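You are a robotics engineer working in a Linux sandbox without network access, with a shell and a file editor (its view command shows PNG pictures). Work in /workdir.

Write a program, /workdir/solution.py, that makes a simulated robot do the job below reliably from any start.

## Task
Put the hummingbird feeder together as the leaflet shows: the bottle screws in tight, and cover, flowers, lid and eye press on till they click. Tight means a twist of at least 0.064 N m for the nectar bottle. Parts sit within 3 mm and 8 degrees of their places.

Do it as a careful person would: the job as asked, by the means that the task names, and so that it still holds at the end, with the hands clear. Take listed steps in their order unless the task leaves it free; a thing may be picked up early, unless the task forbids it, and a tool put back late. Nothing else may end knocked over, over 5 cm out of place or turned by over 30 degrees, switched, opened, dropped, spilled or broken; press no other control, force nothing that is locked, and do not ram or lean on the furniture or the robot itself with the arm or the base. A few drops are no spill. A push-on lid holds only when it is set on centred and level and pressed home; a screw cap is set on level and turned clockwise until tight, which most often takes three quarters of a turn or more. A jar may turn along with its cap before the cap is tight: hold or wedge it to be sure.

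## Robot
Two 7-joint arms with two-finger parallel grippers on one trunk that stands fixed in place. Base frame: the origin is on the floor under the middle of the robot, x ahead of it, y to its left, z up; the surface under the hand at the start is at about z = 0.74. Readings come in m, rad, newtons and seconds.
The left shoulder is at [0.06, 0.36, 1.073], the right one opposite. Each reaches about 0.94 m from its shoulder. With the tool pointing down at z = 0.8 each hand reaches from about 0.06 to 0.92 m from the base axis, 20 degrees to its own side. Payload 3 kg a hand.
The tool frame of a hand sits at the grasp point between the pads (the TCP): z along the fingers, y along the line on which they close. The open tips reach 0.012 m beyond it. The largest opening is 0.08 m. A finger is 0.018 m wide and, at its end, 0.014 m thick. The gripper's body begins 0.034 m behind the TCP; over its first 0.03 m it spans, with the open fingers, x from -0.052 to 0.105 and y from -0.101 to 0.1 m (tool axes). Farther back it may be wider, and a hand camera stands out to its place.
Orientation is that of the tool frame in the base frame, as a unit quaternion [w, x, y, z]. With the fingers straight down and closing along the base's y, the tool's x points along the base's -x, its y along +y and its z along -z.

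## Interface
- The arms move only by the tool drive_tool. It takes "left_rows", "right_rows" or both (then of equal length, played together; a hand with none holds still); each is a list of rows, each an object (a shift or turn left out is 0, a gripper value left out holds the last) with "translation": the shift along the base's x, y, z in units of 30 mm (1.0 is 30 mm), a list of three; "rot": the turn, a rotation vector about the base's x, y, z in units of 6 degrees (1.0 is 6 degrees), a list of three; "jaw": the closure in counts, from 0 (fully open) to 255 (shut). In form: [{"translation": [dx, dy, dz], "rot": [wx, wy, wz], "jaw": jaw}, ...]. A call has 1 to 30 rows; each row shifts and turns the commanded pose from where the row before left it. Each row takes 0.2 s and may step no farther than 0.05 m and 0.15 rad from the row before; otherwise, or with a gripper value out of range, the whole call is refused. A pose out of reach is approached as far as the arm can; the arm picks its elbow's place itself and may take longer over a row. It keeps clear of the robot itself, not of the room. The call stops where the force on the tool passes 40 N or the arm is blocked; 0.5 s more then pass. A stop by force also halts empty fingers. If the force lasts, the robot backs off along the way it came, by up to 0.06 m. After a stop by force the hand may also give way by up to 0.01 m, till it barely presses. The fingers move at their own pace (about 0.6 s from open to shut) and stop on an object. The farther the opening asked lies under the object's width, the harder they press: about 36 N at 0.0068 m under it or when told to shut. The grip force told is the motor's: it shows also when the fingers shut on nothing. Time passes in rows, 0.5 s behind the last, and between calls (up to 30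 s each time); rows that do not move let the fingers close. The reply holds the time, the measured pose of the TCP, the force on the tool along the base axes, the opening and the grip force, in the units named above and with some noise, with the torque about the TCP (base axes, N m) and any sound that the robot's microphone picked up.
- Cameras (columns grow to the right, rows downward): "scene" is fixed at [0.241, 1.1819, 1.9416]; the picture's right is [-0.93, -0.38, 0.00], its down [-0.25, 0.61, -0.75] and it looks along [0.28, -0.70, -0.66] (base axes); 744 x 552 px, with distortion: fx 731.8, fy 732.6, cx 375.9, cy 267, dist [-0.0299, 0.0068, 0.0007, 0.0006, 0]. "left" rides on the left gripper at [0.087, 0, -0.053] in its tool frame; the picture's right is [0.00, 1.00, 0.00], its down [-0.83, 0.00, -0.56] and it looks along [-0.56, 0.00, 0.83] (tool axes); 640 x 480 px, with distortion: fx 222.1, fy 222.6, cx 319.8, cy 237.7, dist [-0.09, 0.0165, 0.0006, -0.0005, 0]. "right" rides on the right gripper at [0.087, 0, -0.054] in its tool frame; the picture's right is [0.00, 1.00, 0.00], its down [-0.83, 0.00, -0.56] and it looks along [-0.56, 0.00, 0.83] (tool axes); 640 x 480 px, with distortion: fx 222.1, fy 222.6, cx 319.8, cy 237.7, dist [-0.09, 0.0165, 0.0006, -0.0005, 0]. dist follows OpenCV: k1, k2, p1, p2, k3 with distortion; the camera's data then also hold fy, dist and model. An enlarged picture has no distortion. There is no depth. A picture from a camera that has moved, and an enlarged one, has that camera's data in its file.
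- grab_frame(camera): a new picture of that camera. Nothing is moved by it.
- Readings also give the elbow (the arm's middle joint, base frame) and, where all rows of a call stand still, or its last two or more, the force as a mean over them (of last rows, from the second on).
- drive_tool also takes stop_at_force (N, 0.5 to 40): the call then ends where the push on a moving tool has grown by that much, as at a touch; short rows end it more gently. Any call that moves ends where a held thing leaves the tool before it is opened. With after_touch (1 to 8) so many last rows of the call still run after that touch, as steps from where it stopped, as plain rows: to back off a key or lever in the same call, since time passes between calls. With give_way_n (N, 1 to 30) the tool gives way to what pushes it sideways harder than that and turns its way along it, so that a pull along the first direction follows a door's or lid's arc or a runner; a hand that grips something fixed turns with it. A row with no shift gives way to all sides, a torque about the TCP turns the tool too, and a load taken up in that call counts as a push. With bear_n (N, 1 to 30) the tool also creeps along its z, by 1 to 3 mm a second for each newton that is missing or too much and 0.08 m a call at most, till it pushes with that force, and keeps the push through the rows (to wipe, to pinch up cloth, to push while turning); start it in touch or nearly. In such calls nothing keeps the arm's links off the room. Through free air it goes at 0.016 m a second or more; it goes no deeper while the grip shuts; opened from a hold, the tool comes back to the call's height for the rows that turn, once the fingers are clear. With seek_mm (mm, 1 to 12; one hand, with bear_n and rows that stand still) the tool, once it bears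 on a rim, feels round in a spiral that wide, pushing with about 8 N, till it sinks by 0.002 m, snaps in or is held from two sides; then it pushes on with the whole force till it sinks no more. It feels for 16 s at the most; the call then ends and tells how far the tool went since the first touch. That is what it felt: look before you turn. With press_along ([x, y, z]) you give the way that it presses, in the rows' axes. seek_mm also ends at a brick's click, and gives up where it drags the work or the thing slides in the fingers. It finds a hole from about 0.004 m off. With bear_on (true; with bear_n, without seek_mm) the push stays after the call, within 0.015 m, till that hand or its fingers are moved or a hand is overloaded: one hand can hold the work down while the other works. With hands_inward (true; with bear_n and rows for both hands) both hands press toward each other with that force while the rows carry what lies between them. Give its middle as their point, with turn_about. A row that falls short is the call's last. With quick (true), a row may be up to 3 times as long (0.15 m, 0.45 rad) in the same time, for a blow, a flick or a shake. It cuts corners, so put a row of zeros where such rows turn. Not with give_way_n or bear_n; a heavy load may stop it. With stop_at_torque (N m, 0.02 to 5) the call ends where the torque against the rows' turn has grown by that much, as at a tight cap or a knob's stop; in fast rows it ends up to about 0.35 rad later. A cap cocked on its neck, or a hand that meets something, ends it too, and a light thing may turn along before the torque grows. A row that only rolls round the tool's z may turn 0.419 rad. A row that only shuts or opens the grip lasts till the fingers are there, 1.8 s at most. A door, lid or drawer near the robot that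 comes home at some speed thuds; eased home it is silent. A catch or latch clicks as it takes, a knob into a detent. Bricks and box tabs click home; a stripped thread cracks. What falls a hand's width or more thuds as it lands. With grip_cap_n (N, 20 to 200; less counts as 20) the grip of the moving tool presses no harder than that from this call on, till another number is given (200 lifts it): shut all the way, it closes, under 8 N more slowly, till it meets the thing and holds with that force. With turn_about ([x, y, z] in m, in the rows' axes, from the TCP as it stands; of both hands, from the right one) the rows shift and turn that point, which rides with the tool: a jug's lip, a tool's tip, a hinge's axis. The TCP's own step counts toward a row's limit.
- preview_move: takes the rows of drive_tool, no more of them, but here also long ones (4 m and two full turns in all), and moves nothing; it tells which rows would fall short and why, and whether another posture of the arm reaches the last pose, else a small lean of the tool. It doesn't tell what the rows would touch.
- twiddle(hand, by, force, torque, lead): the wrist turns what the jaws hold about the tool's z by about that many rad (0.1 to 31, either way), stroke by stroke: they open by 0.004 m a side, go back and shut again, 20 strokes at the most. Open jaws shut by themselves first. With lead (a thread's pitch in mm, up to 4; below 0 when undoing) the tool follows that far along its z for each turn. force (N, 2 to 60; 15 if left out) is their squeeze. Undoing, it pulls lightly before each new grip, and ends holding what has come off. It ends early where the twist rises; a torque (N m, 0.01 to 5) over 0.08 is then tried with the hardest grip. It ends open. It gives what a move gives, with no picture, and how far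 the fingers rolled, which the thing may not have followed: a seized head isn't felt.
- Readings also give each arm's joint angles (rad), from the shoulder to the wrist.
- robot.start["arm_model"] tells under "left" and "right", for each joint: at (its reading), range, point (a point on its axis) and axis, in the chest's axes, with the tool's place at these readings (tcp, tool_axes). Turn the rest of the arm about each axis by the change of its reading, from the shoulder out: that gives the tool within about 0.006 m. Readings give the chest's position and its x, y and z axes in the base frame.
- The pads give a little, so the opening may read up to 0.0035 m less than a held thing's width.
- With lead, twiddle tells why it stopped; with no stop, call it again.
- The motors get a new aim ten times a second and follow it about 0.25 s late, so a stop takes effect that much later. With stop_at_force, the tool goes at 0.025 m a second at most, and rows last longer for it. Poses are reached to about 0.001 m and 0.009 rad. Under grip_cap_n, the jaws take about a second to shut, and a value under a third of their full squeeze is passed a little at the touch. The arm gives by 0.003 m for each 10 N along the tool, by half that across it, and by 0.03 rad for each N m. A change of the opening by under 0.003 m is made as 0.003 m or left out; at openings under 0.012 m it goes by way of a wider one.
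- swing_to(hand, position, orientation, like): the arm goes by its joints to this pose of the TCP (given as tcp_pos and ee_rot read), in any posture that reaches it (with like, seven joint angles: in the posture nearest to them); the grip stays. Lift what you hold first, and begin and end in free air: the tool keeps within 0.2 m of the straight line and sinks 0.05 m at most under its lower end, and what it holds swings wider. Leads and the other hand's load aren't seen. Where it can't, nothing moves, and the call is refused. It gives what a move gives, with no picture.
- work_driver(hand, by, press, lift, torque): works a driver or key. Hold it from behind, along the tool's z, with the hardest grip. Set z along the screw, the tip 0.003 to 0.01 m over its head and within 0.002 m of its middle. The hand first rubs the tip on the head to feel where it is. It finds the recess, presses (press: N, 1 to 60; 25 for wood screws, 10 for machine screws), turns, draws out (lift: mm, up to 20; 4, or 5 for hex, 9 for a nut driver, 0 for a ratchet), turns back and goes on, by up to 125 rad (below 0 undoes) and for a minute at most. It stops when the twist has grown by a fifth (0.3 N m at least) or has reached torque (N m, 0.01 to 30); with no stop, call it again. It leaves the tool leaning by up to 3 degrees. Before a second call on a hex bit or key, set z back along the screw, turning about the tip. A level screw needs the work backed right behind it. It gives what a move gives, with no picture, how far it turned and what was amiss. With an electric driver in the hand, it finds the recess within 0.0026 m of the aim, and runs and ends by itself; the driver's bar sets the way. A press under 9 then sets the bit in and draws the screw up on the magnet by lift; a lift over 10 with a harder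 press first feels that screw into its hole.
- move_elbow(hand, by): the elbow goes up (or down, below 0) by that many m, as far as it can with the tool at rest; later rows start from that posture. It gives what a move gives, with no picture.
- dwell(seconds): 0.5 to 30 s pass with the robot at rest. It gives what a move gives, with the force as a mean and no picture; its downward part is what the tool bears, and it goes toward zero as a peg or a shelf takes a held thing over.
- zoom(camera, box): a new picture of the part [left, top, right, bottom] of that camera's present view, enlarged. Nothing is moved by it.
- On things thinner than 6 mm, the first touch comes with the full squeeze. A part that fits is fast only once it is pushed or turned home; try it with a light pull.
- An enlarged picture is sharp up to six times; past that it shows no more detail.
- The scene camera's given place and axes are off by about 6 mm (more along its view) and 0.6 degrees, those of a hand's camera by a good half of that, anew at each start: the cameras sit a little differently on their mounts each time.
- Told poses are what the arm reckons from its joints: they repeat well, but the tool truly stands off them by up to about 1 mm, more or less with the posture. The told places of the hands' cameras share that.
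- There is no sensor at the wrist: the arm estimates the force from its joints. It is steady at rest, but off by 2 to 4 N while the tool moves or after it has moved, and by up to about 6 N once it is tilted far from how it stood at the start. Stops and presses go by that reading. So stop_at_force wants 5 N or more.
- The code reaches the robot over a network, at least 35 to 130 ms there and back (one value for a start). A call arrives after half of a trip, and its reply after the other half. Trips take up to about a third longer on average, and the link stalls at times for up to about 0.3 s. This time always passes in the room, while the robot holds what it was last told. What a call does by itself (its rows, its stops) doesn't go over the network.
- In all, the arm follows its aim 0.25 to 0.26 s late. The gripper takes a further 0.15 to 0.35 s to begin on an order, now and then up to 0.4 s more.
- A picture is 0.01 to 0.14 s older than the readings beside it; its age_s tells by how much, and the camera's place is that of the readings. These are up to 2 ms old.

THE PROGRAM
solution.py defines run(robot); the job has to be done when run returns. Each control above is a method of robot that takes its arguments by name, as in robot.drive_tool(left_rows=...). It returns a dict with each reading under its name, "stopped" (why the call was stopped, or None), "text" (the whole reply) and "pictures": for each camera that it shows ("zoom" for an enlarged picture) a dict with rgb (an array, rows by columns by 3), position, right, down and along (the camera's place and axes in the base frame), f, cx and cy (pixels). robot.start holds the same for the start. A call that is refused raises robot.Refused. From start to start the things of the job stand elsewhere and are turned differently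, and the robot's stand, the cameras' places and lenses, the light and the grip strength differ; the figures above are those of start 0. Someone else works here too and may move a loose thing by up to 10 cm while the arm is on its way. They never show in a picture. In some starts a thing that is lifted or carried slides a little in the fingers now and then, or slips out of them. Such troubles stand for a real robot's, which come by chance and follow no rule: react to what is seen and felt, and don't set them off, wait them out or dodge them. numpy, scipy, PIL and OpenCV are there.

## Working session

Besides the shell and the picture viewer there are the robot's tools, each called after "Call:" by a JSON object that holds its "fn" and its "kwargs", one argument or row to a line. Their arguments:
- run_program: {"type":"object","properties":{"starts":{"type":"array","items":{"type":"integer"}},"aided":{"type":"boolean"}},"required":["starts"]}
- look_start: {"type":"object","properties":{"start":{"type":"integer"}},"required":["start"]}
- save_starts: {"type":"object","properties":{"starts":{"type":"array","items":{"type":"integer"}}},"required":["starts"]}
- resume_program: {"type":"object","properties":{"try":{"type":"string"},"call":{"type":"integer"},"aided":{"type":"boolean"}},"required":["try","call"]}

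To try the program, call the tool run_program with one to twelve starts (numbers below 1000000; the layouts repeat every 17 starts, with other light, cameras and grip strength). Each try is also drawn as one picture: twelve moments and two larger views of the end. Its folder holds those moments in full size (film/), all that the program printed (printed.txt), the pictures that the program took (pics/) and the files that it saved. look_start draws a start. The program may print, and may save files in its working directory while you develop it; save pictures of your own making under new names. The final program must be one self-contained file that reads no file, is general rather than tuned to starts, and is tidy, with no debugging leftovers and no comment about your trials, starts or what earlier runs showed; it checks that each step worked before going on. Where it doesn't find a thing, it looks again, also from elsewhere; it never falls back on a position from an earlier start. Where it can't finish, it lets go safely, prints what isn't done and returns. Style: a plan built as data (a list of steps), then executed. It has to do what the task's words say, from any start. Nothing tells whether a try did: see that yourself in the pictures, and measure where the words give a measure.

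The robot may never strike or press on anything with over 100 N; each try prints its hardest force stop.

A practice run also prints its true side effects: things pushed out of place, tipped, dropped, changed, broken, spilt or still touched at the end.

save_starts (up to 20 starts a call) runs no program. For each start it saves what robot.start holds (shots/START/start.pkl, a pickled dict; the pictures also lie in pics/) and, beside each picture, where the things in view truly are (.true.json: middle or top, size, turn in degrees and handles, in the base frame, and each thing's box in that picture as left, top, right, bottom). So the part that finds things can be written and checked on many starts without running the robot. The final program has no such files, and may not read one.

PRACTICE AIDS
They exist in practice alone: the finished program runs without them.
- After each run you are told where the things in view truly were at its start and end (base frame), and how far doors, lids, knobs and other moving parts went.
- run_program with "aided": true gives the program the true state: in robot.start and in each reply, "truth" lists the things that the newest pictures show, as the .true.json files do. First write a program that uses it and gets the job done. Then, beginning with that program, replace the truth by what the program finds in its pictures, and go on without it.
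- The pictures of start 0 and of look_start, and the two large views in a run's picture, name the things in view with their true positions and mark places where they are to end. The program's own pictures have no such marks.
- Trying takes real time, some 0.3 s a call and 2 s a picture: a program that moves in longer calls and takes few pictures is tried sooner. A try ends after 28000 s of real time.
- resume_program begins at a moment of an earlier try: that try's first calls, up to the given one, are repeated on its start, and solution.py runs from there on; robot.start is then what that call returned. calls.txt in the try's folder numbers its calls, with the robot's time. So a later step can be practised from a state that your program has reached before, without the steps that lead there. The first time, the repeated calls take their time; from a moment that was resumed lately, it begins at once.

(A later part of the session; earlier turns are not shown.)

```bash
cd /workdir/dev; cat p3_view.py; cat dv.py; cat hooks.py
```

```text
# ---------------------------------------------------------------- pictures

CONTRAST = 4.0  # of an edge that is as likely real as not, in per cent for each pixel


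def hand_blocks(gap):
    """The hand in its tool frame, as maps from the unit cube to each of its blocks."""
    def block(x, y, z, lean=0.0):
        size = np.diag([x[1] - x[0], y[1] - y[0], z[1] - z[0]]).astype(float)
        size[1, 2] = lean
        return frame(size * MM, np.array([x[0], y[0], z[0]]) * MM)

    half = gap / MM / 2
    finger = [block((-9, 9), (half, half + 14), (-7.5, 12)),
              block((-10, 10), (half + 16, half + 27), (-25, -7.5), lean=-10.5),
              block((-10.5, 10.5), (half + 10, half + 27), (-34, -25))]
    body = [block((-21, 21), (-102, 102), (-60, -34)), block((-29, 29), (-102, 102), (-112, -60)),
            block((-52, -29), (-17, 17), (-79, -41)), block((74, 110), (-15, 15), (-81, -46))]
    return np.array(finger + [np.diag([1.0, -1, 1, 1]) @ b for b in finger] + body)


def behind_blocks(points, eye, blocks):
    into = inverse(blocks)
    start, ray = apply(into, points), apply(into, eye[None]) - apply(into, points)
    ray[np.abs(ray) < 1e-9] = 1e-9
    a, b = (0.02 - start) / ray, (0.98 - start) / ray
    enter, leave = np.minimum(a, b).max(-1), np.maximum(a, b).min(-1)
    return ((enter < leave) & (leave > 0) & (enter < 1)).any(0)


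class View:
    """A picture with the pose of its camera; `blocks` are the parts of the hand that it may show."""

    def __init__(self, picture, pose, blocks=None):
        self.rgb, self.pose, self.blocks = picture["rgb"], pose, blocks
        self.focal = np.array([picture["f"], picture.get("fy", picture["f"])])
        self.centre = np.array([picture["cx"], picture["cy"]]) - 0.5
        self.dist = np.asarray(picture.get("dist", np.zeros(5)), float)
        self.size = np.array(self.rgb.shape[1::-1])
        self.eye = pose[:3, 3]
        self.cache = {}

    def project(self, points):
        local = (points - self.eye) @ self.pose[:3, :3]
        plane = local[..., :2] / np.maximum(local[..., 2:], 1e-4)
        if self.dist.any():
            square = np.minimum(dot(plane, plane), 6.0)[..., None]
            plane = plane * (1 + self.dist[0] * square + self.dist[1] * square ** 2)
        return plane * self.focal + self.centre

    def shows(self, points, border=3):
        pixels = self.project(points)
        inside = ((pixels > border) & (pixels < self.size - 1 - border)).all(-1)
        if self.blocks is not None and inside.any():
            inside[inside] = ~behind_blocks(points[inside], self.eye, self.blocks)
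        return inside

    def free_of(self, things):
        """A mask of the pixels that show neither the hand nor one of the things."""
        mask = np.ones(self.rgb.shape[:2], np.float32)
        corners = apply(self.blocks, grid(*[(0.0, 1.0)] * 3))
        for points in [*corners, *(thing.points for thing in things)]:
            ahead = points[(points - self.eye) @ self.pose[:3, 2] > 0.01]
            if len(ahead):
                cv2.fillConvexPoly(mask, cv2.convexHull(self.project(ahead).astype(np.int32)), 0)
        return cv2.erode(mask, np.ones((9, 9)))

    def scale(self, point):
        """Pixels per metre at a point."""
        return self.focal[0] / max((point - self.eye) @ self.pose[:3, 2], 1e-3)

    def smooth(self, blur):
        if blur not in self.cache:
            self.cache[blur] = cv2.GaussianBlur(self.rgb.astype(np.float32), (0, 0), blur)
        return self.cache[blur]

    def faintest(self):
        """The contrast at which an edge stands out from the grain of this picture."""
        if "faintest" not in self.cache:
            tones = 100 * self.smooth(0.9)[::4] / (self.rgb.mean((0, 1)) + 40)
            self.cache["faintest"] = np.clip(4.5 * np.median(norm(np.diff(tones, axis=1))), 1.6, CONTRAST)
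        return self.cache["faintest"]

    def tint(self):
        """How much redder than green each pixel is, which sets the clear bottle off from the table."""
        if "tint" not in self.cache:
            tones = np.log(self.smooth(2.0) + 8)
            self.cache["tint"] = tones[..., 0] - tones[..., 1]
        return self.cache["tint"]

    def edges(self, reach):
        """Edge strength times (cos, sin) of twice the edge's direction, spread over `reach` pixels."""
        key = ("edges", max(1, round(reach)))
        if key not in self.cache:
            tones = 100 * np.log(self.smooth(1.2) + 40)
            gx, gy = (cv2.Sobel(tones, cv2.CV_32F, *order) / 8 for order in ((1, 0), (0, 1)))
            power = dot(gx, gx) + dot(gy, gy)
            doubled = np.stack([dot(gx, gx) - dot(gy, gy), 2 * dot(gx, gy)], -1) / (power + 3.0 ** 2)[..., None]
            self.cache[key] = cv2.GaussianBlur(doubled, (0, 0), key[1]) * np.hypot(1, key[1] / 2)
        return self.cache[key]


def sample(image, pixels):
    pixels = pixels.astype(np.float32)
    return cv2.remap(image, pixels[..., 0], pixels[..., 1], cv2.INTER_LINEAR, borderMode=cv2.BORDER_REPLICATE)


def trace(shape, pose, view, most, others=()):
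    """The visible outline: indices, points, pixels, unit normals in the picture and weights."""
    index, silhouette = shape.outline(spot(inverse(pose), view.eye), most)
    points = apply(pose, shape.points[index])
    seen = view.shows(points)
    seen[seen] = unhidden(points[seen], view.eye, others)
    index, points = index[seen], points[seen]
    pixels = view.project(points)
    along = unit(view.project(points + 1e-4 * shape.tangents[index] @ pose[:3, :3].T) - pixels)
    return index, points, pixels, along[:, ::-1] * [-1, 1], np.where(silhouette[seen], 1.0, 0.5)


def find_edges(view, pixels, normals, reach, faint):
    """Along each normal, the offset of the best edge within `reach` pixels and how sure it is."""
    steps = np.arange(-np.ceil(reach) - 2, np.ceil(reach) + 2.1, 0.5)
    colours = sample(view.smooth(0.9), pixels[:, None] + steps[:, None] * normals[:, None])
    tones = 100 * colours / (colours.mean(1, keepdims=True) + 40)
    slope, steps = norm(tones[:, 2:] - tones[:, :-2]), steps[2:-2]
    before, here, after = slope[:, :-2], slope[:, 1:-1], slope[:, 2:]
    contrast = view.faintest() if faint else CONTRAST
    sure = np.where((here >= before) & (here > after), here ** 2 / (here ** 2 + contrast ** 2), 0)
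    best = (sure * np.exp(-0.5 * (steps / reach) ** 2)).argmax(1)
    before, here, after, sure = (a[np.arange(len(best)), best] for a in (before, here, after, sure))
    return steps[best] + 0.25 * (before - after) / np.minimum(before - 2 * here + after, -1e-6), sure


@dataclass
class Match:
    """A shape fitted to pictures.

    `support` is the share of its outline that lies on edges, `surplus` by how many points that is more than half.
    """
    pose: np.ndarray
    support: float = 0.0
    surplus: float = 0.0


def refine(shape, pose, views, slack, reaches=(1.5, 1.0, 0.6, 0.4, 0.3), axes=EYE3, others=(), most=320):
    """Pull a shape's outline onto the edges of the views.

    `slack` is how far it may shift (mm) along and turn (degrees) about the `axes`; `reaches` is how
    far, in mm, edges are looked for in each round.
    """
    stiff = np.diag(1 / (np.array(slack, float) * np.repeat([MM, DEG], 3)) ** 2)
    first, moved = pose, np.zeros(6)
    pivot = spot(first, shape.middle)
    for reach in reaches:
        rows, misses, weights, widths = [], [], [], []
        for view in views:
            _, points, pixels, normals, weight = trace(shape, pose, view, most, others)
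            if len(points) < 6:
                continue
            width = max(reach * MM * view.scale(points.mean(0)), 2.0)
            offset, sure = find_edges(view, pixels, normals, width, shape.clear)
            pull = np.stack([dot(view.project(points + 1e-4 * axis) - pixels, normals) for axis in EYE3], 1) / 1e-4
            arm = points - spot(pose, shape.middle)
            rows.append(np.hstack([pull @ axes, np.cross(arm, pull) @ axes]))
            misses.append(offset)
            weights.append(weight * sure)
            widths.append(np.full(len(offset), width / 3))
        if not rows:
            return Match(first)
        rows, misses, weights, widths = map(np.concatenate, (rows, misses, weights, widths))
        step = np.zeros(6)
        for narrowing in (2.0, 1.4, 1.0, 1.0):
            trust = 0.3 * weights / ((widths * narrowing) ** 2 + (misses - rows @ step) ** 2)
            step = np.linalg.solve((rows.T * trust) @ rows + stiff, (rows.T * trust) @ misses - stiff @ moved)
        moved = moved + step
        spin = turn(axes @ moved[3:])
        pose = frame(spin @ first[:3, :3], spin @ (first[:3, 3] - pivot) + pivot + axes @ moved[:3])
    hits = total = 0
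    for view in views:
        _, points, pixels, normals, weight = trace(shape, pose, view, most, others)
        if len(points) >= 6:
            width = max(0.3 * MM * view.scale(points.mean(0)), 1.3)
            offset, sure = find_edges(view, pixels, normals, width, shape.clear)
            hits += weight @ (sure * np.exp(-0.5 * (offset / width) ** 4))
            total += weight.sum()
    return Match(pose, hits / max(total, 20), hits - total / 2)


def scan(shape, poses, shifts, views, grain, others=(), keep=4, cluttered=False):
    """The best few of the given poses, each moved by the shift that lays its outline best on edges.

    The `shifts` are one array for all poses, or a list with an array for each. A clear thing has a faint
    outline, so its tint counts too or, in `cluttered` places, its reflections.
    """
    found = []
    shifts_by_pose = shifts if isinstance(shifts, list) else itertools.repeat(shifts)
    for pose, shifts in zip(poses, shifts_by_pose):
        score, total = np.zeros(len(shifts)), 0.0
        for view in views:
            _, points, pixels, normals, weight = trace(shape, pose, view, 130, others)
            if len(points) < 6:
                continue
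            reach, moved = grain * view.scale(points[0]), view.project(points + shifts[:, None])
            doubled = np.stack([normals[:, 0] ** 2 - normals[:, 1] ** 2, 2 * normals[:, 0] * normals[:, 1]], 1)
            merit = np.minimum(dot(sample(view.edges(reach / 2), moved), doubled), 1)
            middle = spot(pose, shape.middle)
            if shape.clear and cluttered:
                inside = (moved + view.project(middle + shifts[:, None])) / 2
                merit += 2 * np.minimum(norm(sample(view.edges(reach), inside)), 1)
            elif shape.clear:
                out = normals * reach * np.sign(dot(normals, pixels - view.project(middle)))[:, None]
                merit += np.clip((sample(view.tint(), moved - out) - sample(view.tint(), moved + out)) / 0.06, -1, 1)
            score += (merit * ((moved > 0) & (moved < view.size)).all(-1)) @ weight
            total += weight.sum()
        for _ in range(-(-keep // len(poses))):
            best = score.argmax()
            found.append((score[best] / (total + 8), shifted(pose, shifts[best])))
            score[norm(shifts - shifts[best]) < 1.5 * grain] = -np.inf
    return [pose for _, pose in sorted(found, key=lambda pair: -pair[0])[:keep]]
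import sys,time,os
os.chdir('/workdir/dev')
for f in ('p1_geom','p2_parts','p3_view','p4_find','p5_plan','sdata'): exec(compile(open(f+'.py').read(),f+'.py','exec'))
TABLE=0.74
NAMES={'feeder basin':BASIN,'float valve':VALVE,'feeder cover':COVER,'feeder flower':FLOWER,'nectar bottle':BOTTLE,'bottle lid':LID,'hanging eye':EYE,'leaflet':LEAFLET}
def tk(t): return NAMES.get(t['name']) or (LONG_BOARD if t['size'][0]>0.1 else SQUARE_BOARD)
def nearest(T,th):
    c=[(norm((np.array(t['centre'])-th.middle)[:2]),t) for t in T if tk(t) is th.kind]
    return min(c,key=lambda p:p[0])
KN={k.name:k for k in (BASIN,COVER,VALVE,FLOWER,BOTTLE,LID,EYE,LONG_BOARD,SQUARE_BOARD,LEAFLET)}
def crop(v,p,half,things=(),n=320,label='',others=()):
    c=v.project(np.array(p)); h=half*v.scale(np.array(p))
    M=np.array([[2*h/n,0,c[0]-h],[0,2*h/n,c[1]-h]])
    im=cv2.warpAffine(v.rgb,M,(n,n),flags=cv2.WARP_INVERSE_MAP|cv2.INTER_CUBIC)
    for th in things:
        px=trace(th.kind.shape,th.pose,v,260,others)[2]
        for u in (px-M[:,2])/M[0,0]: cv2.circle(im,(int(u[0]*16),int(u[1]*16)),10,(0,255,0),-1,cv2.LINE_AA,4)
    cv2.putText(im,label,(5,16),0,.5,(255,255,0),1); return im

def layout(L):
    K,lo,hi=pickle.load(open(f'/workdir/dev/known{L}.pkl','rb'))
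    return [Thing(KN[n],p,su) for n,p,su in K],lo,hi
def pv(run,n):
    V=[]
    for d in pickle.load(open(glob.glob(f'/workdir/runs/{run}*/v{n:03d}.pkl')[0],'rb')):
        v=View(dict(rgb=cv2.imdecode(d['jpg'],1),f=d['focal'][0],fy=d['focal'][1],cx=d['centre'][0]+.5,cy=d['centre'][1]+.5),d['pose'],d['blocks']); v.fit=d['fit']; V.append(v)
    return V
def sheet(ims,cols,f='/tmp/a.png'):
    ims=ims+[ims[0]*0]*(-len(ims)%cols)
    cv2.imwrite(f,np.vstack([np.hstack(ims[i:i+cols]) for i in range(0,len(ims),cols)])[...,::-1])


# ======================= dev hooks
import time as _t, pickle as _pk, traceback as _tb
_G={'n':0,'job':None,'log':open('log.txt','w')}
def _log(*a):
    j=_G['job']; c=j.arm.readings['clock'] if j else 0
    print(f'[{c:6.1f}]',*a,file=_G['log'],flush=True)
def _f(v,k=1): return '('+' '.join(f'{x:.{k}f}' for x in np.ravel(v))+')'
def _shot(name,views,things,others=()):
    for v in views[:1]:
        im=np.ascontiguousarray(v.rgb).copy()
        for shape,pose,col in things:
            for u in trace(shape,pose,v,300,others)[2]: cv2.circle(im,(int(u[0]*16),int(u[1]*16)),14,col,-1,cv2.LINE_AA,4)
        _pk.dump([dict(jpg=cv2.imencode('.jpg',w.rgb,[1,92])[1],pose=w.pose,blocks=w.blocks,focal=w.focal,centre=w.centre,fit=things[0][1]) for w in views],open(f"v{_G['n']+1:03d}.pkl",'wb'))
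        _G['n']+=1; cv2.putText(im,f"{_G['n']} {name}",(5,22),0,.7,(255,255,0),2)
        cv2.imwrite(f"o{_G['n']:03d}.jpg",im[...,::-1],[cv2.IMWRITE_JPEG_QUALITY,85])
_locate=locate
def locate(kind,poses,views,spread,others=(),**k):
    r=_locate(kind,poses,views,spread,others,**k)
    if not _G.get('quiet'):
        d=r.pose[:3,3]-poses[len(poses)//2][:3,3]
        _shot(f'{kind.name} {r.support:.2f}',views,[(kind.shape,r.pose,(0,255,0))],others)
        _log(f"   #{_G['n']} locate {kind.name} n={len(poses)} sup={r.support:.2f} d={_f(d*1000)} at={_f(r.middle,4)} tilt={np.degrees(r.tilt):.1f} yaw={np.degrees(heading(r.pose[:3,0])):.0f}")
    return r
def _wrap(cls,name,before=None,after=None):
    f=getattr(cls,name)
    def g(self,*a,**k):
        if before: before(self,*a,**k)
        r=f(self,*a,**k)
        if after: after(r,self,*a,**k)
        return r
    g.__name__=name; setattr(cls,name,g)
def _call(r,self,control,**k):
    if 'tr' in _G: _G['tr'].append(f"{self.force[2]:.0f}N/{norm(self.force[:2]):.0f}@{(self.pose[2,3]*1000)%100:.1f}")
    if control=='zoom': _G['pic']=r['pictures']['zoom']
    if r.get('truth'):
        for t in r['truth']: _G.setdefault('truth',{})[t['name'],round(t['centre'][0],2),round(t['centre'][1],2)]=t
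        for t in r['truth']: _G.setdefault('recent',{})[t['name'],round(t['centre'][0],2),round(t['centre'][1],2)]=t
    if r.get('stopped') or r.get('heard'): _log('   !',control,self.side,(r.get('stopped') or '').split('hand): ')[-1][:45].replace('\n',' '),'heard',r.get('heard'),'p',_f(self.pose[:3,3],4),'F',_f(self.force),'gap',self.gap)
    if control!='preview_move' and 'out of reach' in r.get('text',''): _log('   ! out of reach',_f(self.readings[f'{self.side}_joint angles'],2))
    if control=='preview_move' and 'every row is in reach' not in r['text']: _log('   preview:',r['text'][:300].replace('\n',' '))
_wrap(Arm,'call',after=_call)
_wrap(Arm,'feel',after=lambda r,s,p,*a,**k:_log(f'   feel short={r*1000:.1f}',_f((s.pose[:3,3]-p[:3,3])*1000),'F',_f(s.force)))
_wrap(Arm,'settle',after=lambda r,s,p,*a,**k:miss(s.pose,p)[0]>.0009 and _log(f'   settle left',_f((s.pose[:3,3]-p[:3,3])*1000),f'{np.degrees(miss(s.pose,p)[1]):.2f}'))
0 and _wrap(Arm,'unload',before=lambda s,i:_log('   unload F',_f(s.force),'idle',_f(i),'p',_f(s.pose[:3,3],4)),after=lambda r,s,i:_log('      ->',_f(s.force),'p',_f(s.pose[:3,3],4)))
def _jt(r,s,*a,**k):
    q=np.array(s.readings[f'{s.side}_joint angles']); (abs(q[0])>1.2 or q[1]<0.1) and _log('   joints',s.side[0],_f(q,2),'elbow',_f(s.readings[f'{s.side}_elbow'],2),'tcp',_f(s.pose[:3,3],2),'z',_f(s.pose[:3,2],1))
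_wrap(Arm,'travel',after=_jt)
def _pu(s,e): _G['tr']=[]
_wrap(Arm,'push',_pu,lambda r,s,e:_log('   push',' '.join(_G.pop('tr')),'clicked',e()))
_wrap(Arm,'calibrate',after=lambda r,s:_log('calibrated',s.side,s.calibrated))
def _init(r,s,robot): _G['job']=s
_wrap(Job,'__init__',after=_init)
def _ph(r,s):
    _pk.dump([dict(jpg=cv2.imencode('.jpg',w.rgb,[1,92])[1],pose=w.pose,blocks=w.blocks,focal=w.focal,centre=w.centre,fit=k) for k in (0,1) for w in r[k]],open(f"v{900+s.surveys}.pkl",'wb'))
_wrap(Job,'photograph_table',after=_ph)
_gather=gather
def gather(kinds,o,v,known,*a):
    r=_gather(kinds,o,v,known,*a); m=sum(k.count-sum(t.kind is k for t in known+r) for k in kinds)
    if m: _log('   missing',m,[k.name for k in kinds])
    return r
def _sv0(s,step): _G['quiet']=True; _G['recent']={}; _log('survey')
def _sv1(r,s,step):
    _G['quiet']=False; _log('  found',[(t.kind.name[:6],_f(t.middle[:2],3),round(np.degrees(t.tilt)),round(float(t.support),2)) for t in s.things if s.surveys==1 or t.kind is step.kind or t.kind is BASIN or t.support<.5])
    if s.surveys>1:
        T=[t for t in _G.get('recent',{}).values() if step.kind.name.split()[-1] in t['name'].split()[-1]]
        _log('  truth',[(_f(t['centre'],3),t.get('tilt')) for t in T])
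    _G['recent']={}
_wrap(Job,'survey',_sv0,_sv1)
def _tk(s,part,plan):
    t=[np.degrees(angle_between(p[:3,2],-UP))*(1 if p[2,0]>0 else -1) for p in (plan.take,plan.put)]
    _log(f'take {part.kind.name} at {_f(part.middle,3)} tilt {np.degrees(part.tilt):.0f} {plan.side} score {plan.score:.1f} tilts {_f(t,0)} w={plan.width} goal {_f(plan.goal[:3,3],3)} {np.degrees(angle_between(plan.goal[:3,2],UP)):.0f}')
_wrap(Job,'take',_tk,lambda r,s,p,pl:_log('   hold',None if r is None else _f(r[:3,3]*1000),'gap',s.arm.gap))
_look_at=Arm.look_at
def look_at(self,*a):
    _G['view']=_look_at(self,*a); return _G['view']
Arm.look_at=look_at
def _sh(r,s,part,hold):
    m=refine(part.kind.shape,part.pose,[_G['view']],(.01,)*6,(0.3,))
    _shot(f'held {m.support:.2f}',[_G['view']],[(part.kind.shape,part.pose,(0,255,0))])
    _log(f"   #{_G['n']} held sup={m.support:.2f} d={_f((spot(r,part.kind.shape.middle)-spot(hold,part.kind.shape.middle))*1000)} rot={_f(np.degrees(Rotation.from_matrix(r[:3,:3]@hold[:3,:3].T).as_rotvec()))}")
_wrap(Job,'sight_held',after=_sh)
DROPS={}
_carry=Job.carry
def carry(self,part,hold,pose):
    name=part.kind.name.split()[-1]; arm=self.arm
    if DROPS.get(name,0)>0 and miss(arm.pose,pose)[0]>0.08:
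        DROPS[name]-=1; rng=np.random.default_rng(int(arm.readings['clock']*10))
        def drive(rows,**o):
            del arm.drive
            k=int(rng.integers(3,max(4,min(len(rows)-2,14)))); rows=[dict(r) for r in rows[:k+3]]
            rows[k]['jaw']=int(np.clip(255*(1-(arm.gap+.012)/.08),0,255)); arm.drive(rows); _log('   DEV DROP',name,_f(arm.pose[:3,3],3))
            arm.call('dwell',seconds=0.5); return False
        arm.drive=drive
    return _carry(self,part,hold,pose)
Job.carry=carry
_wrap(Arm,'call',after=lambda r,s,c,**k: c=='swing_to' and _log('   SWING',s.side,_f(s.readings[f'{s.side}_joint angles'],2)))
WEDGE={}
_carry2=Job.carry
def carry2(self,part,hold,pose):
    name=part.kind.name.split()[-1]; arm=self.arm
    if self.built and WEDGE.get(name) and miss(arm.pose,pose)[0]>0.08 and pose[2,3]>.8 and norm((spot(pose@hold,part.kind.shape.middle)-self.built[0].middle)[:2])<.05:
        WEDGE[name]-=1
        if WEDGE[name]%3==0:
            b=self.built[0]; m=spot(pose@hold,part.kind.shape.middle); a=max(heading(b.pose[:3,0])+(36+72*np.arange(5))*DEG,key=lambda a:dot(level(a),-pose[:3,2]*[-1,-1,0]-[.01,0,0])*-1)
            goal=shifted(pose,b.middle*[1,1,0]+.0745*level(a)+UP*.80-m); _carry2(self,part,hold,goal); arm.feel(shifted(goal,-UP*.035)); _log('   DEV WEDGE',name)
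            arm.set_gap(arm.gap+.01); raise Setback('dev wedge')
    return _carry2(self,part,hold,pose)
Job.carry=carry2
PINCH=[0]
_advance=Job.advance
def advance(self,step,parts):
    near=[p for p in parts if norm((p.middle-self.built[0].middle)[:2])<.09 and p.middle[2]<.765]
    if PINCH[0] and near:
        PINCH[0]-=1; P=pinches(near[0],self.others(near[0]),self.overview); _log('   DEV PINCH',len(P))
        if P: return self.relocate(near[0],spread_out(P))
    return _advance(self,step,parts)
Job.advance=advance
def _tw0(s): _G['tq']=s.arm.readings[f'{s.arm.side}_ft_torque'][2]
_sf=Job.sight_feeder
def sight_feeder(self,kind,*a):
    if 'tq' in _G:
        _G.pop('tq'); _log('   twist',round(self.arm.readings[f'{self.arm.side}_ft_torque'][2],3),'F',_f(self.arm.force),'z',round(self.arm.pose[2,3],4))
    return _sf(self,kind,*a)
Job.sight_feeder=sight_feeder
_wrap(Job,'turns_feeder_along',_tw0,lambda r,s:r and _log('   TIGHT'))
MOVES=[]
_carry_out=carry_out
def carry_out(job,step):
    if [s is step for s in PLAN].index(True) in MOVES:
        _bs=building_sites
        globals()['building_sites']=lambda b,*a:[s for s in _bs(b,*a) if norm((s-b.middle)[:2])>.07]
        try: job.move_feeder(); _log('   DEV MOVED')
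        except Setback as e: print('dev move:',e); job.let_go(); job.survey(step)
        globals()['building_sites']=_bs
    return _carry_out(job,step)
_print=print
def print(*a,**k):
    if 'file' in k: return _print(*a,**k)
    _log('##',*a)
    import sys
    if sys.exc_info()[0] not in (None,Setback): _log(_tb.format_exc()); _print(_tb.format_exc()[-500:])
    if not str(a[0]).startswith('done'): _print(f"[{_G['job'].arm.readings['clock']:.0f}]",*a)
_run=run
def run(robot):
    t0=_t.time()
    try: _run(robot)
    except Exception: _log(_tb.format_exc()); _print(_tb.format_exc()[-700:])
    import resource; _print('MB',resource.getrusage(0).ru_maxrss//1024,'real',round(_t.time()-t0),'cpu',round(_t.process_time()),'sim',_G['job'].arm.readings['clock'])
ONLYEYE=[0]
_run2=run
def run(robot):
    if not ONLYEYE[0]: return _run2(robot)
    try:
        job=Job(robot); job.survey(PLAN[0]); job.built=[job.loose(BASIN)[0]]
        def tr(r,s,c,**k):
            if c=='drive_tool' and s.pose[2,3]<.775: _log('      ',_f(s.pose[:3,3]*1000),'F',_f(s.force),'gap',s.gap,(r.get('stopped') or '')[:60], [t for t in ([x['centre'] for x in r.get('truth',[]) if 'eye' in x['name']])])
        _wrap(Arm,'call',after=tr)
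        eye=job.loose(EYE)[0]
        for _ in range(3):
            ok=Planner(eye,job.relief(eye)).can_take(); print('can take',ok,_f(eye.middle,4),_f(eye.pose[:3,2],2))
            if ok: break
            job.make_room(eye)
    except Exception: _log(_tb.format_exc()); _print(_tb.format_exc()[-700:])
_drag=Job.drag
def drag(self,part,plans):
    _log('   DRAG',len(plans)); return _drag(self,part,plans)
Job.drag=drag
_wrap(Job,'passable',after=lambda r,s,*a:r.width==0 and _log('   drag plan',r.side,'shift',_f((r.put-r.take)[:3,3]*1000),'y',_f(r.take[:3,1],2),'z',_f(r.take[:3,2],2),'at',_f(r.take[:3,3]*1000)))
```

```bash
cd /workdir/dev; cat p6_arm.py; sed -n 315,338p p7_job.py; cat p2_parts.py
```

```text
# ---------------------------------------------------------------- the arms

STIFFNESS = 1600  # N for each metre that the arm is told to go on against a hard stop


def camera_pose(picture):
    axes = np.array([picture["right"], picture["down"], picture["along"]], float).T
    return frame(Rotation.from_matrix(axes).as_matrix(), picture["position"])


def rows_through(poses, stride, sweep):
    """Rows of drive_tool from the first pose through the others, none longer than `stride` m or `sweep` rad."""
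    rows = []
    for here, there in zip(poses, poses[1:]):
        shift = there[:3, 3] - here[:3, 3]
        spin = Rotation.from_matrix(there[:3, :3] @ here[:3, :3].T).as_rotvec()
        count = int(np.ceil(max(norm(shift) / stride, norm(spin) / sweep) - 1e-3))
        rows += [{"translation": (shift / count / 0.03).tolist(), "rot": (spin / count / (6 * DEG)).tolist()}
                 for _ in range(count)]
    return rows


def miss(pose, other):
    """How far two poses are apart, as (distance, angle)."""
    return norm(pose[:3, 3] - other[:3, 3]), Rotation.from_matrix(pose[:3, :3] @ other[:3, :3].T).magnitude()


class Arm:
    """One arm with its gripper and camera; `readings` and `sounds` are shared with the other arm."""

    def __init__(self, robot, side, readings, sounds):
        self.robot, self.side, self.readings, self.sounds = robot, side, readings, sounds
        self.sign = 1 if side == "left" else -1
        self.rest = frame(about(UP, -self.sign * 90 * DEG) @ DOWN, (0.66, self.sign * 0.53, 1.04))
        self.easy_joints = list(readings[f"{side}_joint angles"])
        self.lens = self.call("grab_frame", camera=side)["pictures"][side]
        self.mount, self.calibrated = inverse(self.pose) @ camera_pose(self.lens), False

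    def call(self, control, **arguments):
        try:
            reply = getattr(self.robot, control)(**arguments)
        except self.robot.Refused as refusal:
            raise Setback(f"the robot refused {control}: {refusal}") from refusal
        self.readings.update(reply)
        if reply.get("heard"):
            self.sounds.append(str(reply["heard"]))
        return reply

    @property
    def pose(self):
        w, *xyz = self.readings[f"{self.side}_ee_rot"]
        return frame(Rotation.from_quat([*xyz, w]).as_matrix(), self.readings[f"{self.side}_tcp_pos"])

    @property
    def gap(self):
        return self.readings[f"{self.side}_finger_gap"]

    @property
    def force(self):
        return np.array(self.readings[f"{self.side}_wrist_force"])

    @property
    def wound_up(self):
        """Whether the shoulder has come round backwards, where it soon meets its limit."""
        swivel, lift = self.readings[f"{self.side}_joint angles"][:2]
        return abs(swivel) > 1.5 and lift < 0.7

    def posture(self, poses):
        return Posture(self.sign, SHOULDER * [1, self.sign, 1], np.asarray(poses))

    def drive(self, rows, **options):
        """Play rows; tells whether they ran to their end."""
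        return not any(self.call("drive_tool", **{f"{self.side}_rows": rows[start:start + 30]}, **options)["stopped"]
                       for start in range(0, len(rows), 30))

    def move(self, *poses, stride=0.045, **options):
        return self.drive(rows_through([self.pose, *poses], stride, 0.14), **options)

    def settle(self, pose, within=0.3 * MM):
        """Take out what a move left over."""
        for _ in range(3):
            distance, angle = miss(self.pose, pose)
            if distance < within and angle < within / 0.04:
                return
            self.move(pose)

    def feel(self, pose, force=6, stride=0.005):
        """Move slowly to a pose, or until something is touched; tells how far short it ended."""
        if not self.move(pose, stride=stride, stop_at_force=force) and miss(self.pose, pose)[0] > 2.5 * MM:
            self.move(pose, stride=stride / 2, stop_at_force=force)
        return miss(self.pose, pose)[0]

    def set_gap(self, gap):
        self.drive([{"jaw": int(np.clip(round(255 * (1 - gap / 0.08)), 0, 255))}])

    def open_wide(self):
        if self.gap < 0.075:
            self.set_gap(0.08)

    def holds(self, gap):
        """Whether the fingers still hold what they had at this opening."""
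        return abs(self.gap - gap) < 3 * MM and self.gap > MM

    def unload(self, idle):
        """Rise until the tool no longer presses down; `idle` is what the force reads in free air."""
        for _ in range(4):
            push = self.force[2] - idle[2]
            if push < 3:
                return
            self.move(shifted(self.pose, UP * (push - 1) / STIFFNESS))

    def push(self, enough):
        """Press straight down ever harder until `enough()` or the arm's limit, then take the push off again.

        Tells whether it came to that limit.
        """
        start, pushed = self.pose, np.zeros(3)
        while not enough() and self.force[2] < 35.5 and pushed[2] > -0.04:
            shift = np.array([*0.7 * (start - self.pose)[:2, 3], -min(4, 38 - self.force[2]) / STIFFNESS])
            if not self.move(shifted(self.pose, shift)):
                return True
            pushed += shift
        hardest = self.force[2]
        self.move(shifted(self.pose, -pushed), stride=0.008)
        return hardest >= 35.5

    def sweep(self, start, end, stride, sweep):
        """Poses from one to another, turning the way round that the wrist allows."""
        posture = self.posture([start, end])
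        lean, yaw = posture.lean, posture.yaw
        turning = abs(yaw[1] - yaw[0]) + norm(lean[1] - lean[0])
        count = int(max(miss(start, end)[0] / stride, turning / sweep)) + 2
        return frame(turn(np.linspace(*lean, count)) @ about(UP, np.linspace(*yaw, count)) @ DOWN,
                     np.linspace(start[:3, 3], end[:3, 3], count))

    def can_pass(self, *poses):
        """Whether the robot itself finds all of these poses in reach, one after the other."""
        path = [self.pose]
        for pose in poses:
            path += list(self.sweep(path[-1], pose, 0.25, 0.7)[1:])
        return "every row is in reach" in self.call(
            "preview_move", **{f"{self.side}_rows": rows_through(path, 1.0, 1.0)[:30]})["text"]

    def travel(self, goal, relief, load=np.zeros((0, 3))):
        """Go to a pose high over everything; gently with a `load`, the points of a held thing in the tool frame."""
        pace = 0.6 if len(load) else 1.0
        path = self.sweep(self.pose, goal, 0.03 * pace, 0.13 * pace)
        if miss(self.pose, goal)[0] > 0.03 or miss(self.pose, goal)[1] > 0.2:
            points = apply(path, np.concatenate([finger_points(self.gap), HAND_BODY, load]))
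            lack = (np.maximum(relief.height(points, 18 * MM) + 0.02, TABLE + 0.06) - points[..., 2]).max(1)
            heights = np.pad(path[:, 2, 3] + np.maximum(lack, 0), 2, "edge")
            path[:, 2, 3] = np.lib.stride_tricks.sliding_window_view(heights, 5).max(1)
        through = self.move(*path, goal, stride=0.045 * pace)
        if not through or miss(self.pose, goal)[0] > 0.01 or miss(self.pose, goal)[1] > 0.1:
            raise Setback(f"the {self.side} arm was stopped on its way")

    def park(self, relief):
        """Go to the arm's place of rest, and stand there in an easy posture."""
        if miss(self.pose, self.rest)[0] > 0.02:
            with contextlib.suppress(Setback):
                self.travel(self.rest, relief)
        if miss(self.pose, self.rest)[0] > 0.02 or self.wound_up:
            self.move(shifted(self.pose, UP * max(1.05 - self.pose[2, 3], 0)))
            x, y, z, w = Rotation.from_matrix(self.rest[:3, :3]).as_quat()
            self.call("swing_to", hand=self.side, position=self.rest[:3, 3].tolist(), orientation=[w, x, y, z],
                      like=self.easy_joints)

    def picture(self, points):
        """An enlarged picture that takes in the given points, as far as the camera sees them."""
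        whole = View(self.lens, self.pose @ self.mount)
        pixels = np.clip(whole.project(points), 0, whole.size)
        half = np.maximum(np.ptp(pixels, axis=0) / 2, whole.size / 12.2)
        middle = np.clip((pixels.min(0) + pixels.max(0)) / 2, half, whole.size - half)
        box = np.concatenate([middle - half, middle + half]).astype(int).tolist()
        return self.call("zoom", camera=self.side, box=box)["pictures"]["zoom"]

    def look(self, points):
        return View(self.picture(points), self.pose @ self.mount, self.pose @ hand_blocks(self.gap)[:7])

    def look_at(self, points, margin):
        return self.look((points[::8, None] + margin * np.vstack([EYE3, -EYE3])).reshape(-1, 3))

    def calibrate(self):
        """Find out from a picture of the open fingers how the camera truly sits."""
        fingers = apply(self.pose, grid((-0.012, 0.016), (-0.062, 0.062), (-0.03, 0.012)))
        views = [View(self.picture(fingers), self.mount)]
        edges = Wire(open_hand_edges(), self.mount[:3, 3])
        steps = np.arange(-14, 15) * 1.5 * MM
        firsts = scan(edges, frame(place=steps[:, None] * UP), grid(steps, steps, [0]), views, 1.5 * MM, keep=8)
        match = max((refine(edges, first, views, (3, 3, 3, 0.2, 0.2, 0.2), (2, 1.5, 1, 0.7, 0.5, 0.4))
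                     for first in firsts), key=lambda match: match.support)
        if match.support > 0.6:
            self.mount, self.calibrated = inverse(match.pose) @ self.mount, True
        taken, gap = self.arm.pose, self.arm.gap
        try:
            if finish:
                return finish(part, hold, plan)
            self.set_down(part, hold, plan.goal @ inverse(hold))
        except Setback:
            if self.arm.holds(gap):
                self.set_down(part, hold, taken)
            raise
        self.sight(part, 0.025)

    def clear_away(self, things, reserved=()):
        """Move one of these things to a free place; tells whether any of them could be taken."""
        for thing in things:
            plans = detours(Planner(thing, self.relief(thing)), [*self.others(thing), *reserved], self.overview)
            for first in plans:
                self.relocate(thing, itertools.chain([first], plans))
                return True
        return False

    def move_feeder(self):
        """Carry the feeder, as far as it is built, to a clear site in reach; loose things at it stay behind."""
        basin, others = self.built[0], self.others(*self.built)
        handle = [thing for thing in self.built if thing.kind in (BASIN, COVER, BOTTLE)][-1]


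def unhidden(points, eye, shapes):
    """Which points none of the (shape, pose) hides from the eye."""
    seen = np.ones(len(points), bool)
    for shape, pose in shapes:
        into = inverse(pose)
        seen[seen] = ~shape.hides(apply(into, points[seen]), spot(into, eye))
    return seen


class Group:
    """Several (shape, pose) that are seen as one, with the interface of a Shape."""

    def __init__(self, members):
        first = members[0][0]
        self.members, self.middle, self.radius, self.clear = members, first.middle, first.radius, first.clear
        self.skin = np.concatenate([apply(pose, shape.skin) for shape, pose in members])
        self.points = np.concatenate([apply(pose, shape.points) for shape, pose in members])
        self.tangents = np.concatenate([shape.tangents @ pose[:3, :3].T for shape, pose in members])

    def outline(self, eye, most):
        indices, silhouettes, start = [], [], 0
        for number, (shape, pose) in enumerate(self.members):
            index, silhouette = shape.outline(spot(inverse(pose), eye), int(most * shape.radius / self.radius))
            seen = unhidden(self.points[start + index], eye, self.members[:number] + self.members[number + 1:])
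            indices.append(start + index[seen])
            silhouettes.append(silhouette[seen])
            start += len(shape.points)
        return np.concatenate(indices), np.concatenate(silhouettes)


class Wire:
    """Straight edges that always show, with the interface of a Shape."""

    clear = False

    def __init__(self, edges, middle):
        share = np.linspace(0.12, 0.88, 9)[:, None]
        self.points = (edges[:, :1] + share * (edges[:, 1:] - edges[:, :1])).reshape(-1, 3)
        self.tangents, self.middle = unit(edges[:, 1] - edges[:, 0]).repeat(len(share), 0), middle

    def outline(self, eye, most):
        return np.arange(len(self.points)), np.ones(len(self.points), bool)


def open_hand_edges():
    """The edges of the wide open hand that its own camera sees, in the tool frame."""
    finger = np.reshape([
        (7.4, 40.1, 10.9, 7.4, 48.8, 11.1), (8.9, 49.5, 7.6, 9.2, 49.5, -7.5),
        (8.6, 48.1, -5.8, -8.7, 48.1, -5.8), (-8.3, 47.3, -5.6, -7.6, 39.0, -5.7),
        (-8.8, 40.3, -6.8, -8.7, 40.1, 0.5), (9.1, 54.3, 8.2, 9.3, 54.4, -7.8),
        (9.4, 55.6, -6.0, 10.8, 65.2, -22.4), (10.8, 65.3, -22.9, 10.9, 65.2, -32.4),
        (-9.0, 48.4, -6.4, -9.9, 56.4, -20.3), (10.1, 52.2, -23.0, -7.3, 52.6, -22.8),
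        (9.2, 48.3, -6.2, 10.7, 58.6, -24.1)], (-1, 2, 3))
    body = [[(15.05, y, -34.4), (15.05, y + 30, -34.4)] for y in (-45, -15, 15)]
    return np.concatenate([finger, finger * [1, -1, 1], body]) * MM


# ---------------------------------------------------------------- the things of the job

def fivefold(pose):
    return [frame(about(UP, k * 72 * DEG)) @ pose for k in range(5)]


def solid(*profile, **options):
    """A piece whose profile begins and ends on its axis."""
    return Piece([(0, profile[0][1]), *profile, (0, profile[-1][1])], **options)


def bore(radius, chamfer, top, bottom, x=0, y=0, at=np.eye(4)):
    return Piece([(radius + chamfer, top), (radius, top - chamfer), (radius, bottom), (0, bottom), (0, top)], 20,
                 at @ frame(place=(x * MM, y * MM, 0)), marks=(0, 1), hole=True)


@dataclass(eq=False)
class Kind:
    """What is known of one kind of thing; its z axis points up in the finished feeder.

    `rests` are the (tilt, spin) in degrees in which it can lie and `tips` those from which it tips over into a
    rest. `period` is the turn about its axis after which it looks the same (0 if it is round) and `grips` are
    (width, low, high, off axis) in mm of the straight walls that the fingers may take.
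    """
    name: str
    count: int
    colour: str
    shape: Shape
    rests: tuple = ((0, 0),)
    period: int = 0
    grips: tuple = ()
    tips: tuple = ()


BASIN = Kind("basin", 1, "red", Shape([
    solid((59, 0), (59.8, 1), (59.8, 27.6), (57.1, 27.6), (57.1, 4.6), (15.1, 4.6), (15.1, 10), (12.7, 10),
          (12.7, 4.6), sides=72),
    torus(84.4, 2.65, 20, frame(place=(0, 0, 4 * MM))),
    *[box((59, 84), (-2.4, 2.4), (3.2, 7.2), at) for at in fivefold(np.eye(4))]], 4),
    period=72, grips=((3, 14, 27.6, 58.5),))
COVER = Kind("cover", 1, "red", Shape([
    Piece([(8, 0), (55, 0), (55, 7), (60, 7), (60, 14), (21, 14), (21, 33.1), (16.9, 33.1), (15.4, 31.6),
           (15.4, 15.5), (8, 15.5), (8, 0)], 72),
    *[bore(4.25, 1, 14, 0, 43, at=at) for at in fivefold(np.eye(4))]], 4),
    period=72, grips=((42, 15, 33, 0),))
VALVE = Kind("float valve", 1, "white", Shape([
    solid((10.4, 0), (11.75, 1), (11.75, 18.9), (3.6, 23), sides=32, marks=(1,))], 1.5),
    rests=((0, 0), (90, 0), (152, 0), (180, 0)), grips=((23.5, 1, 18.9, 0),), tips=((27, 0), (117, 0)))
FLOWER = Kind("flower", 5, "white", Shape([
    solid((3, 0), (4, 1), (4, 13.2), sides=24),
    solid((8.4, 13.1), (11.28, 15), (11.28, 21.1), sides=60, lobes=0.11),
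    solid((5.2, 21.1), (5.2, 22), (4.6, 23.4), (3.2, 24), (1.5, 24), sides=24, marks=(5,))], 1),
    rests=((0, 0), (53, 36), (90, 36), (180, 0)), period=72, grips=((23, 14.8, 21.1, 0), (8, 0, 13, 0)),
    tips=((104, 36),))
BOTTLE = Kind("bottle", 1, "clear", Shape([
    solid((14.7, 0), (14.7, 15), (21, 15), (26, 27.5), (26, 115.5), (23, 115.5), marks=(6,))], 3, clear=True),
    rests=((0, 0), (90, 0), (180, 0)), grips=((52, 28, 115.5, 0), (29.4, 0, 15, 0)))
LID = Kind("lid", 1, "red", Shape([
    solid((22, 0), (22, 7.5), (26.8, 7.5), (26.8, 22.2), (5.2, 22.2), (4.3, 21.3), (4.3, 8), sides=64)], 2),
    rests=((0, 0), (90, 0), (180, 0)), grips=((53.6, 7.5, 22.2, 0),), tips=((98, 0), (36, 0)))
EYE = Kind("hanging eye", 1, "gold", Shape([
    solid((2.8, 0), (4, 1.2), (4, 12), (7.5, 12), (7.5, 26.8), sides=32),
    torus(12, 2.4, 12, frame(about((0, 1, 0), 90 * DEG), (0, 0, 40.1 * MM)))], 1.2),
    rests=((100.5, 0),), period=180, grips=((15, 12, 26.8, 0),))
LONG_BOARD = Kind("long board", 1, "wood", Shape([
    box((-85, 85), (-55, 55), (0, 22)),
    *[bore(4.5, 0.5, 22, 8, x, y) for x in (-60, 0, 60) for y in (-28, 28)]], 5), period=180)
SQUARE_BOARD = Kind("square board", 1, "wood", Shape([
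    box((-45, 45), (-45, 45), (0, 22)), bore(15.5, 0.5, 22, 4)], 4), period=90)
LEAFLET_LEAN = 36 * DEG
LEAFLET = Kind("leaflet", 1, "paper", Shape([
    box((0, 4), (-210, 210), (0, 325), frame(about((0, 1, 0), LEAFLET_LEAN), (0, 0, 2 * MM)))], 8), period=360)
```

```bash
cd /workdir/dev; grep -n -i "bottle\|held\|feel" ../runs/047_start210/log.txt | sed -n 1,200p | awk -F: '$1>95' | cut -c1-170 | head -70
```

```text
96:[ 334.3]    feel short=1.0 (-0.2 -0.4 0.9) F (-2.2 0.7 0.0)
98:[ 338.3]    feel short=1.5 (0.6 0.8 1.2) F (-2.2 -0.5 0.1)
102:[ 350.2]    feel short=1.3 (1.0 0.6 0.6) F (-1.1 1.3 1.8)
112:[ 371.3]    feel short=0.9 (0.2 0.1 -0.9) F (-0.7 -0.1 1.4)
114:[ 381.4]    #43 held sup=0.80 d=(0.5 0.1 -0.2) rot=(0.0 -0.4 0.0)
116:[ 384.5]    feel short=1.0 (0.2 -0.4 -0.9) F (-0.8 -0.4 1.7)
117:[ 388.5]    feel short=0.6 (-0.5 0.3 0.0) F (-1.3 -1.1 2.2)
119:[ 400.2]    feel short=1.2 (0.5 0.4 1.0) F (-1.7 -2.1 3.4)
128:[ 424.1]    feel short=0.3 (0.1 -0.0 0.3) F (-1.5 0.0 -0.6)
131:[ 432.8]    feel short=0.4 (-0.3 0.3 0.2) F (-2.6 1.5 0.1)
137:[ 453.8]    feel short=1.2 (0.3 0.9 -0.7) F (-1.9 -0.4 0.1)
139:[ 465.6]    #54 held sup=0.72 d=(0.6 -0.1 -0.3) rot=(-0.7 0.2 -1.2)
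141:[ 469.0]    feel short=0.6 (-0.3 -0.3 -0.5) F (-1.3 -0.4 0.5)
142:[ 473.0]    feel short=1.5 (-0.3 -0.7 1.3) F (-2.1 0.0 2.5)
144:[ 485.5]    feel short=0.9 (0.1 -0.1 0.9) F (-2.2 0.2 2.4)
150:[ 496.4] take bottle at (0.817 -0.269 0.767) tilt 90 right score 8.4 tilts (-18 72) w=0.052000000000000005 goal (0.588 0.221 0.784) 0
151:[ 502.0]    #59 locate bottle n=1 sup=0.72 d=(0.1 -0.3 0.8) at=(0.8168 -0.2696 0.7665) tilt=90.1 yaw=-88
152:[ 502.0]    #60 locate bottle n=68 sup=0.72 d=(-0.2 -5.5 0.6) at=(0.8168 -0.2696 0.7665) tilt=90.1 yaw=-5
153:[ 507.6]    feel short=0.3 (-0.2 0.1 -0.0) F (-0.3 -0.7 0.4)
156:[ 521.1]    #61 held sup=0.56 d=(0.7 0.1 0.2) rot=(-0.2 0.8 0.1)
158:[ 524.5]    feel short=0.6 (0.4 0.4 0.2) F (-3.0 -3.0 -3.2)
161:[ 529.7]    feel short=10.1 (-0.5 0.5 10.0) F (-2.4 -3.3 -1.4)
163:[ 530.6]    #63 held sup=0.52 d=(-0.1 -0.7 -0.3) rot=(0.2 -0.3 0.7)
165:[ 534.0]    feel short=1.0 (-0.6 0.7 0.4) F (-3.1 -2.4 -2.6)
168:[ 539.1]    feel short=10.3 (-0.1 0.2 10.3) F (-2.5 -3.7 -3.0)
170:[ 540.1]    #65 held sup=0.55 d=(0.0 0.0 -0.4) rot=(-0.1 -0.5 0.0)
172:[ 543.5]    feel short=0.6 (0.5 0.3 -0.3) F (-2.9 -1.8 -3.3)
176:[ 548.4]    feel short=10.0 (-0.9 0.3 10.0) F (-2.3 -2.6 -2.4)
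178:[ 549.3]    #67 held sup=0.56 d=(-0.0 -0.0 0.2) rot=(-0.0 0.2 0.0)
180:[ 552.5]    feel short=0.6 (-0.1 0.6 -0.3) F (-2.7 -2.9 -1.7)
183:[ 557.5]    feel short=9.7 (-0.6 0.5 9.6) F (-2.4 -3.2 -1.6)
185:[ 558.4]    #69 held sup=0.53 d=(0.0 -0.3 -0.1) rot=(-0.0 -0.1 0.3)
187:[ 561.7]    feel short=0.4 (0.2 -0.0 0.3) F (-3.0 -3.8 -1.8)
190:[ 566.8]    feel short=10.0 (-0.2 -0.0 10.0) F (-1.3 -2.6 -2.7)
191:[ 580.5]    feel short=0.4 (0.0 -0.2 0.4) F (-2.7 -1.9 4.6)
192:[ 585.5] ## setback: the bottle does not go in
194:[ 627.4]   found [('basin', '(0.588 0.222)', 0, 0.82), ('bottle', '(0.818 -0.260)', 90, 0.84)]
196:[ 646.7] take bottle at (0.818 -0.260 0.766) tilt 90 right score 8.4 tilts (-18 72) w=0.052000000000000005 goal (0.588 0.222 0.785) 0
197:[ 650.9]    #71 locate bottle n=1 sup=0.68 d=(-0.2 -0.7 -0.0) at=(0.8178 -0.2609 0.7658) tilt=90.2 yaw=20
198:[ 650.9]    #72 locate bottle n=68 sup=0.68 d=(-0.4 -5.2 -0.0) at=(0.8178 -0.2609 0.7658) tilt=90.2 yaw=-6
199:[ 655.3]    feel short=0.7 (-0.3 -0.1 0.6) F (-1.5 0.1 0.7)
202:[ 668.9]    #73 held sup=0.55 d=(0.3 -0.0 -0.6) rot=(-0.2 -0.4 -0.5)
204:[ 672.1]    feel short=1.4 (0.9 -0.6 0.8) F (-2.4 -2.4 -2.6)
207:[ 677.1]    feel short=10.0 (-0.2 0.5 10.0) F (-2.5 -2.7 -1.4)
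209:[ 678.1]    #75 held sup=0.56 d=(0.0 -0.4 -0.3) rot=(0.1 -0.3 0.5)
211:[ 681.1]    feel short=0.7 (0.4 -0.4 0.5) F (-1.8 -3.6 -1.3)
214:[ 686.1]    feel short=10.3 (-0.4 -0.3 10.3) F (-3.3 -3.4 -2.2)
216:[ 687.1]    #77 held sup=0.54 d=(0.0 -0.2 0.1) rot=(-0.2 0.1 0.3)
218:[ 690.3]    feel short=0.9 (0.6 -0.1 0.7) F (-3.5 -2.5 -2.0)
221:[ 695.4]    feel short=10.2 (0.4 -0.3 10.2) F (-2.8 -1.9 -1.8)
223:[ 696.3]    #79 held sup=0.55 d=(-0.0 -0.1 -0.1) rot=(-0.2 -0.2 0.2)
225:[ 699.4]    feel short=0.3 (-0.2 -0.2 0.1) F (-2.7 -3.0 -1.9)
229:[ 704.5]    feel short=10.2 (-0.1 0.3 10.2) F (-0.8 -4.4 -1.3)
231:[ 705.6]    #81 held sup=0.54 d=(0.0 -0.1 0.1) rot=(-0.1 0.2 0.1)
233:[ 708.7]    feel short=0.8 (-0.3 0.8 0.0) F (-2.6 -2.9 -2.1)
237:[ 713.7]    feel short=10.3 (-0.3 0.7 10.3) F (-2.4 -3.9 -3.0)
239:[ 728.9]    feel short=2.0 (-0.1 0.5 1.9) F (-2.4 0.4 4.7)
240:[ 734.2] ## setback: the bottle does not go in
242:[ 775.0]   found [('basin', '(0.588 0.222)', 0, 0.82), ('bottle', '(0.817 -0.261)', 90, 0.82)]
244:[ 783.3] take bottle at (0.817 -0.261 0.766) tilt 90 right score 8.4 tilts (-18 72) w=0.052000000000000005 goal (0.588 0.222 0.785) 0
245:[ 787.3]    #83 locate bottle n=1 sup=0.70 d=(-0.7 -0.4 0.9) at=(0.8166 -0.2617 0.7669) tilt=90.2 yaw=-17
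246:[ 787.3]    #84 locate bottle n=68 sup=0.70 d=(-0.9 -4.9 1.1) at=(0.8166 -0.2617 0.7669) tilt=90.2 yaw=-9
247:[ 793.8]    feel short=1.1 (0.9 0.6 0.1) F (-3.0 -0.2 1.7)
250:[ 808.3]    #85 held sup=0.74 d=(0.3 -0.4 0.8) rot=(0.1 -0.1 0.1)
252:[ 811.4]    feel short=0.7 (0.1 -0.6 0.4) F (-2.3 -3.0 -2.6)
253:[ 815.2]    feel short=0.6 (0.0 0.3 0.5) F (-1.0 -2.9 -0.9)
255:[ 839.2]    feel short=0.6 (0.5 -0.3 0.0) F (-1.4 -1.9 0.8)
290:[ 927.2]    #105 locate bottle n=1 sup=0.76 d=(0.0 -0.0 0.0) at=(0.5864 0.2227 0.8364) tilt=0.1 yaw=-21
291:[ 927.2] ## done: screw the bottle in tight
295:[ 942.5]    feel short=0.5 (-0.1 0.2 -0.5) F (-0.1 -0.2 -1.2)
```

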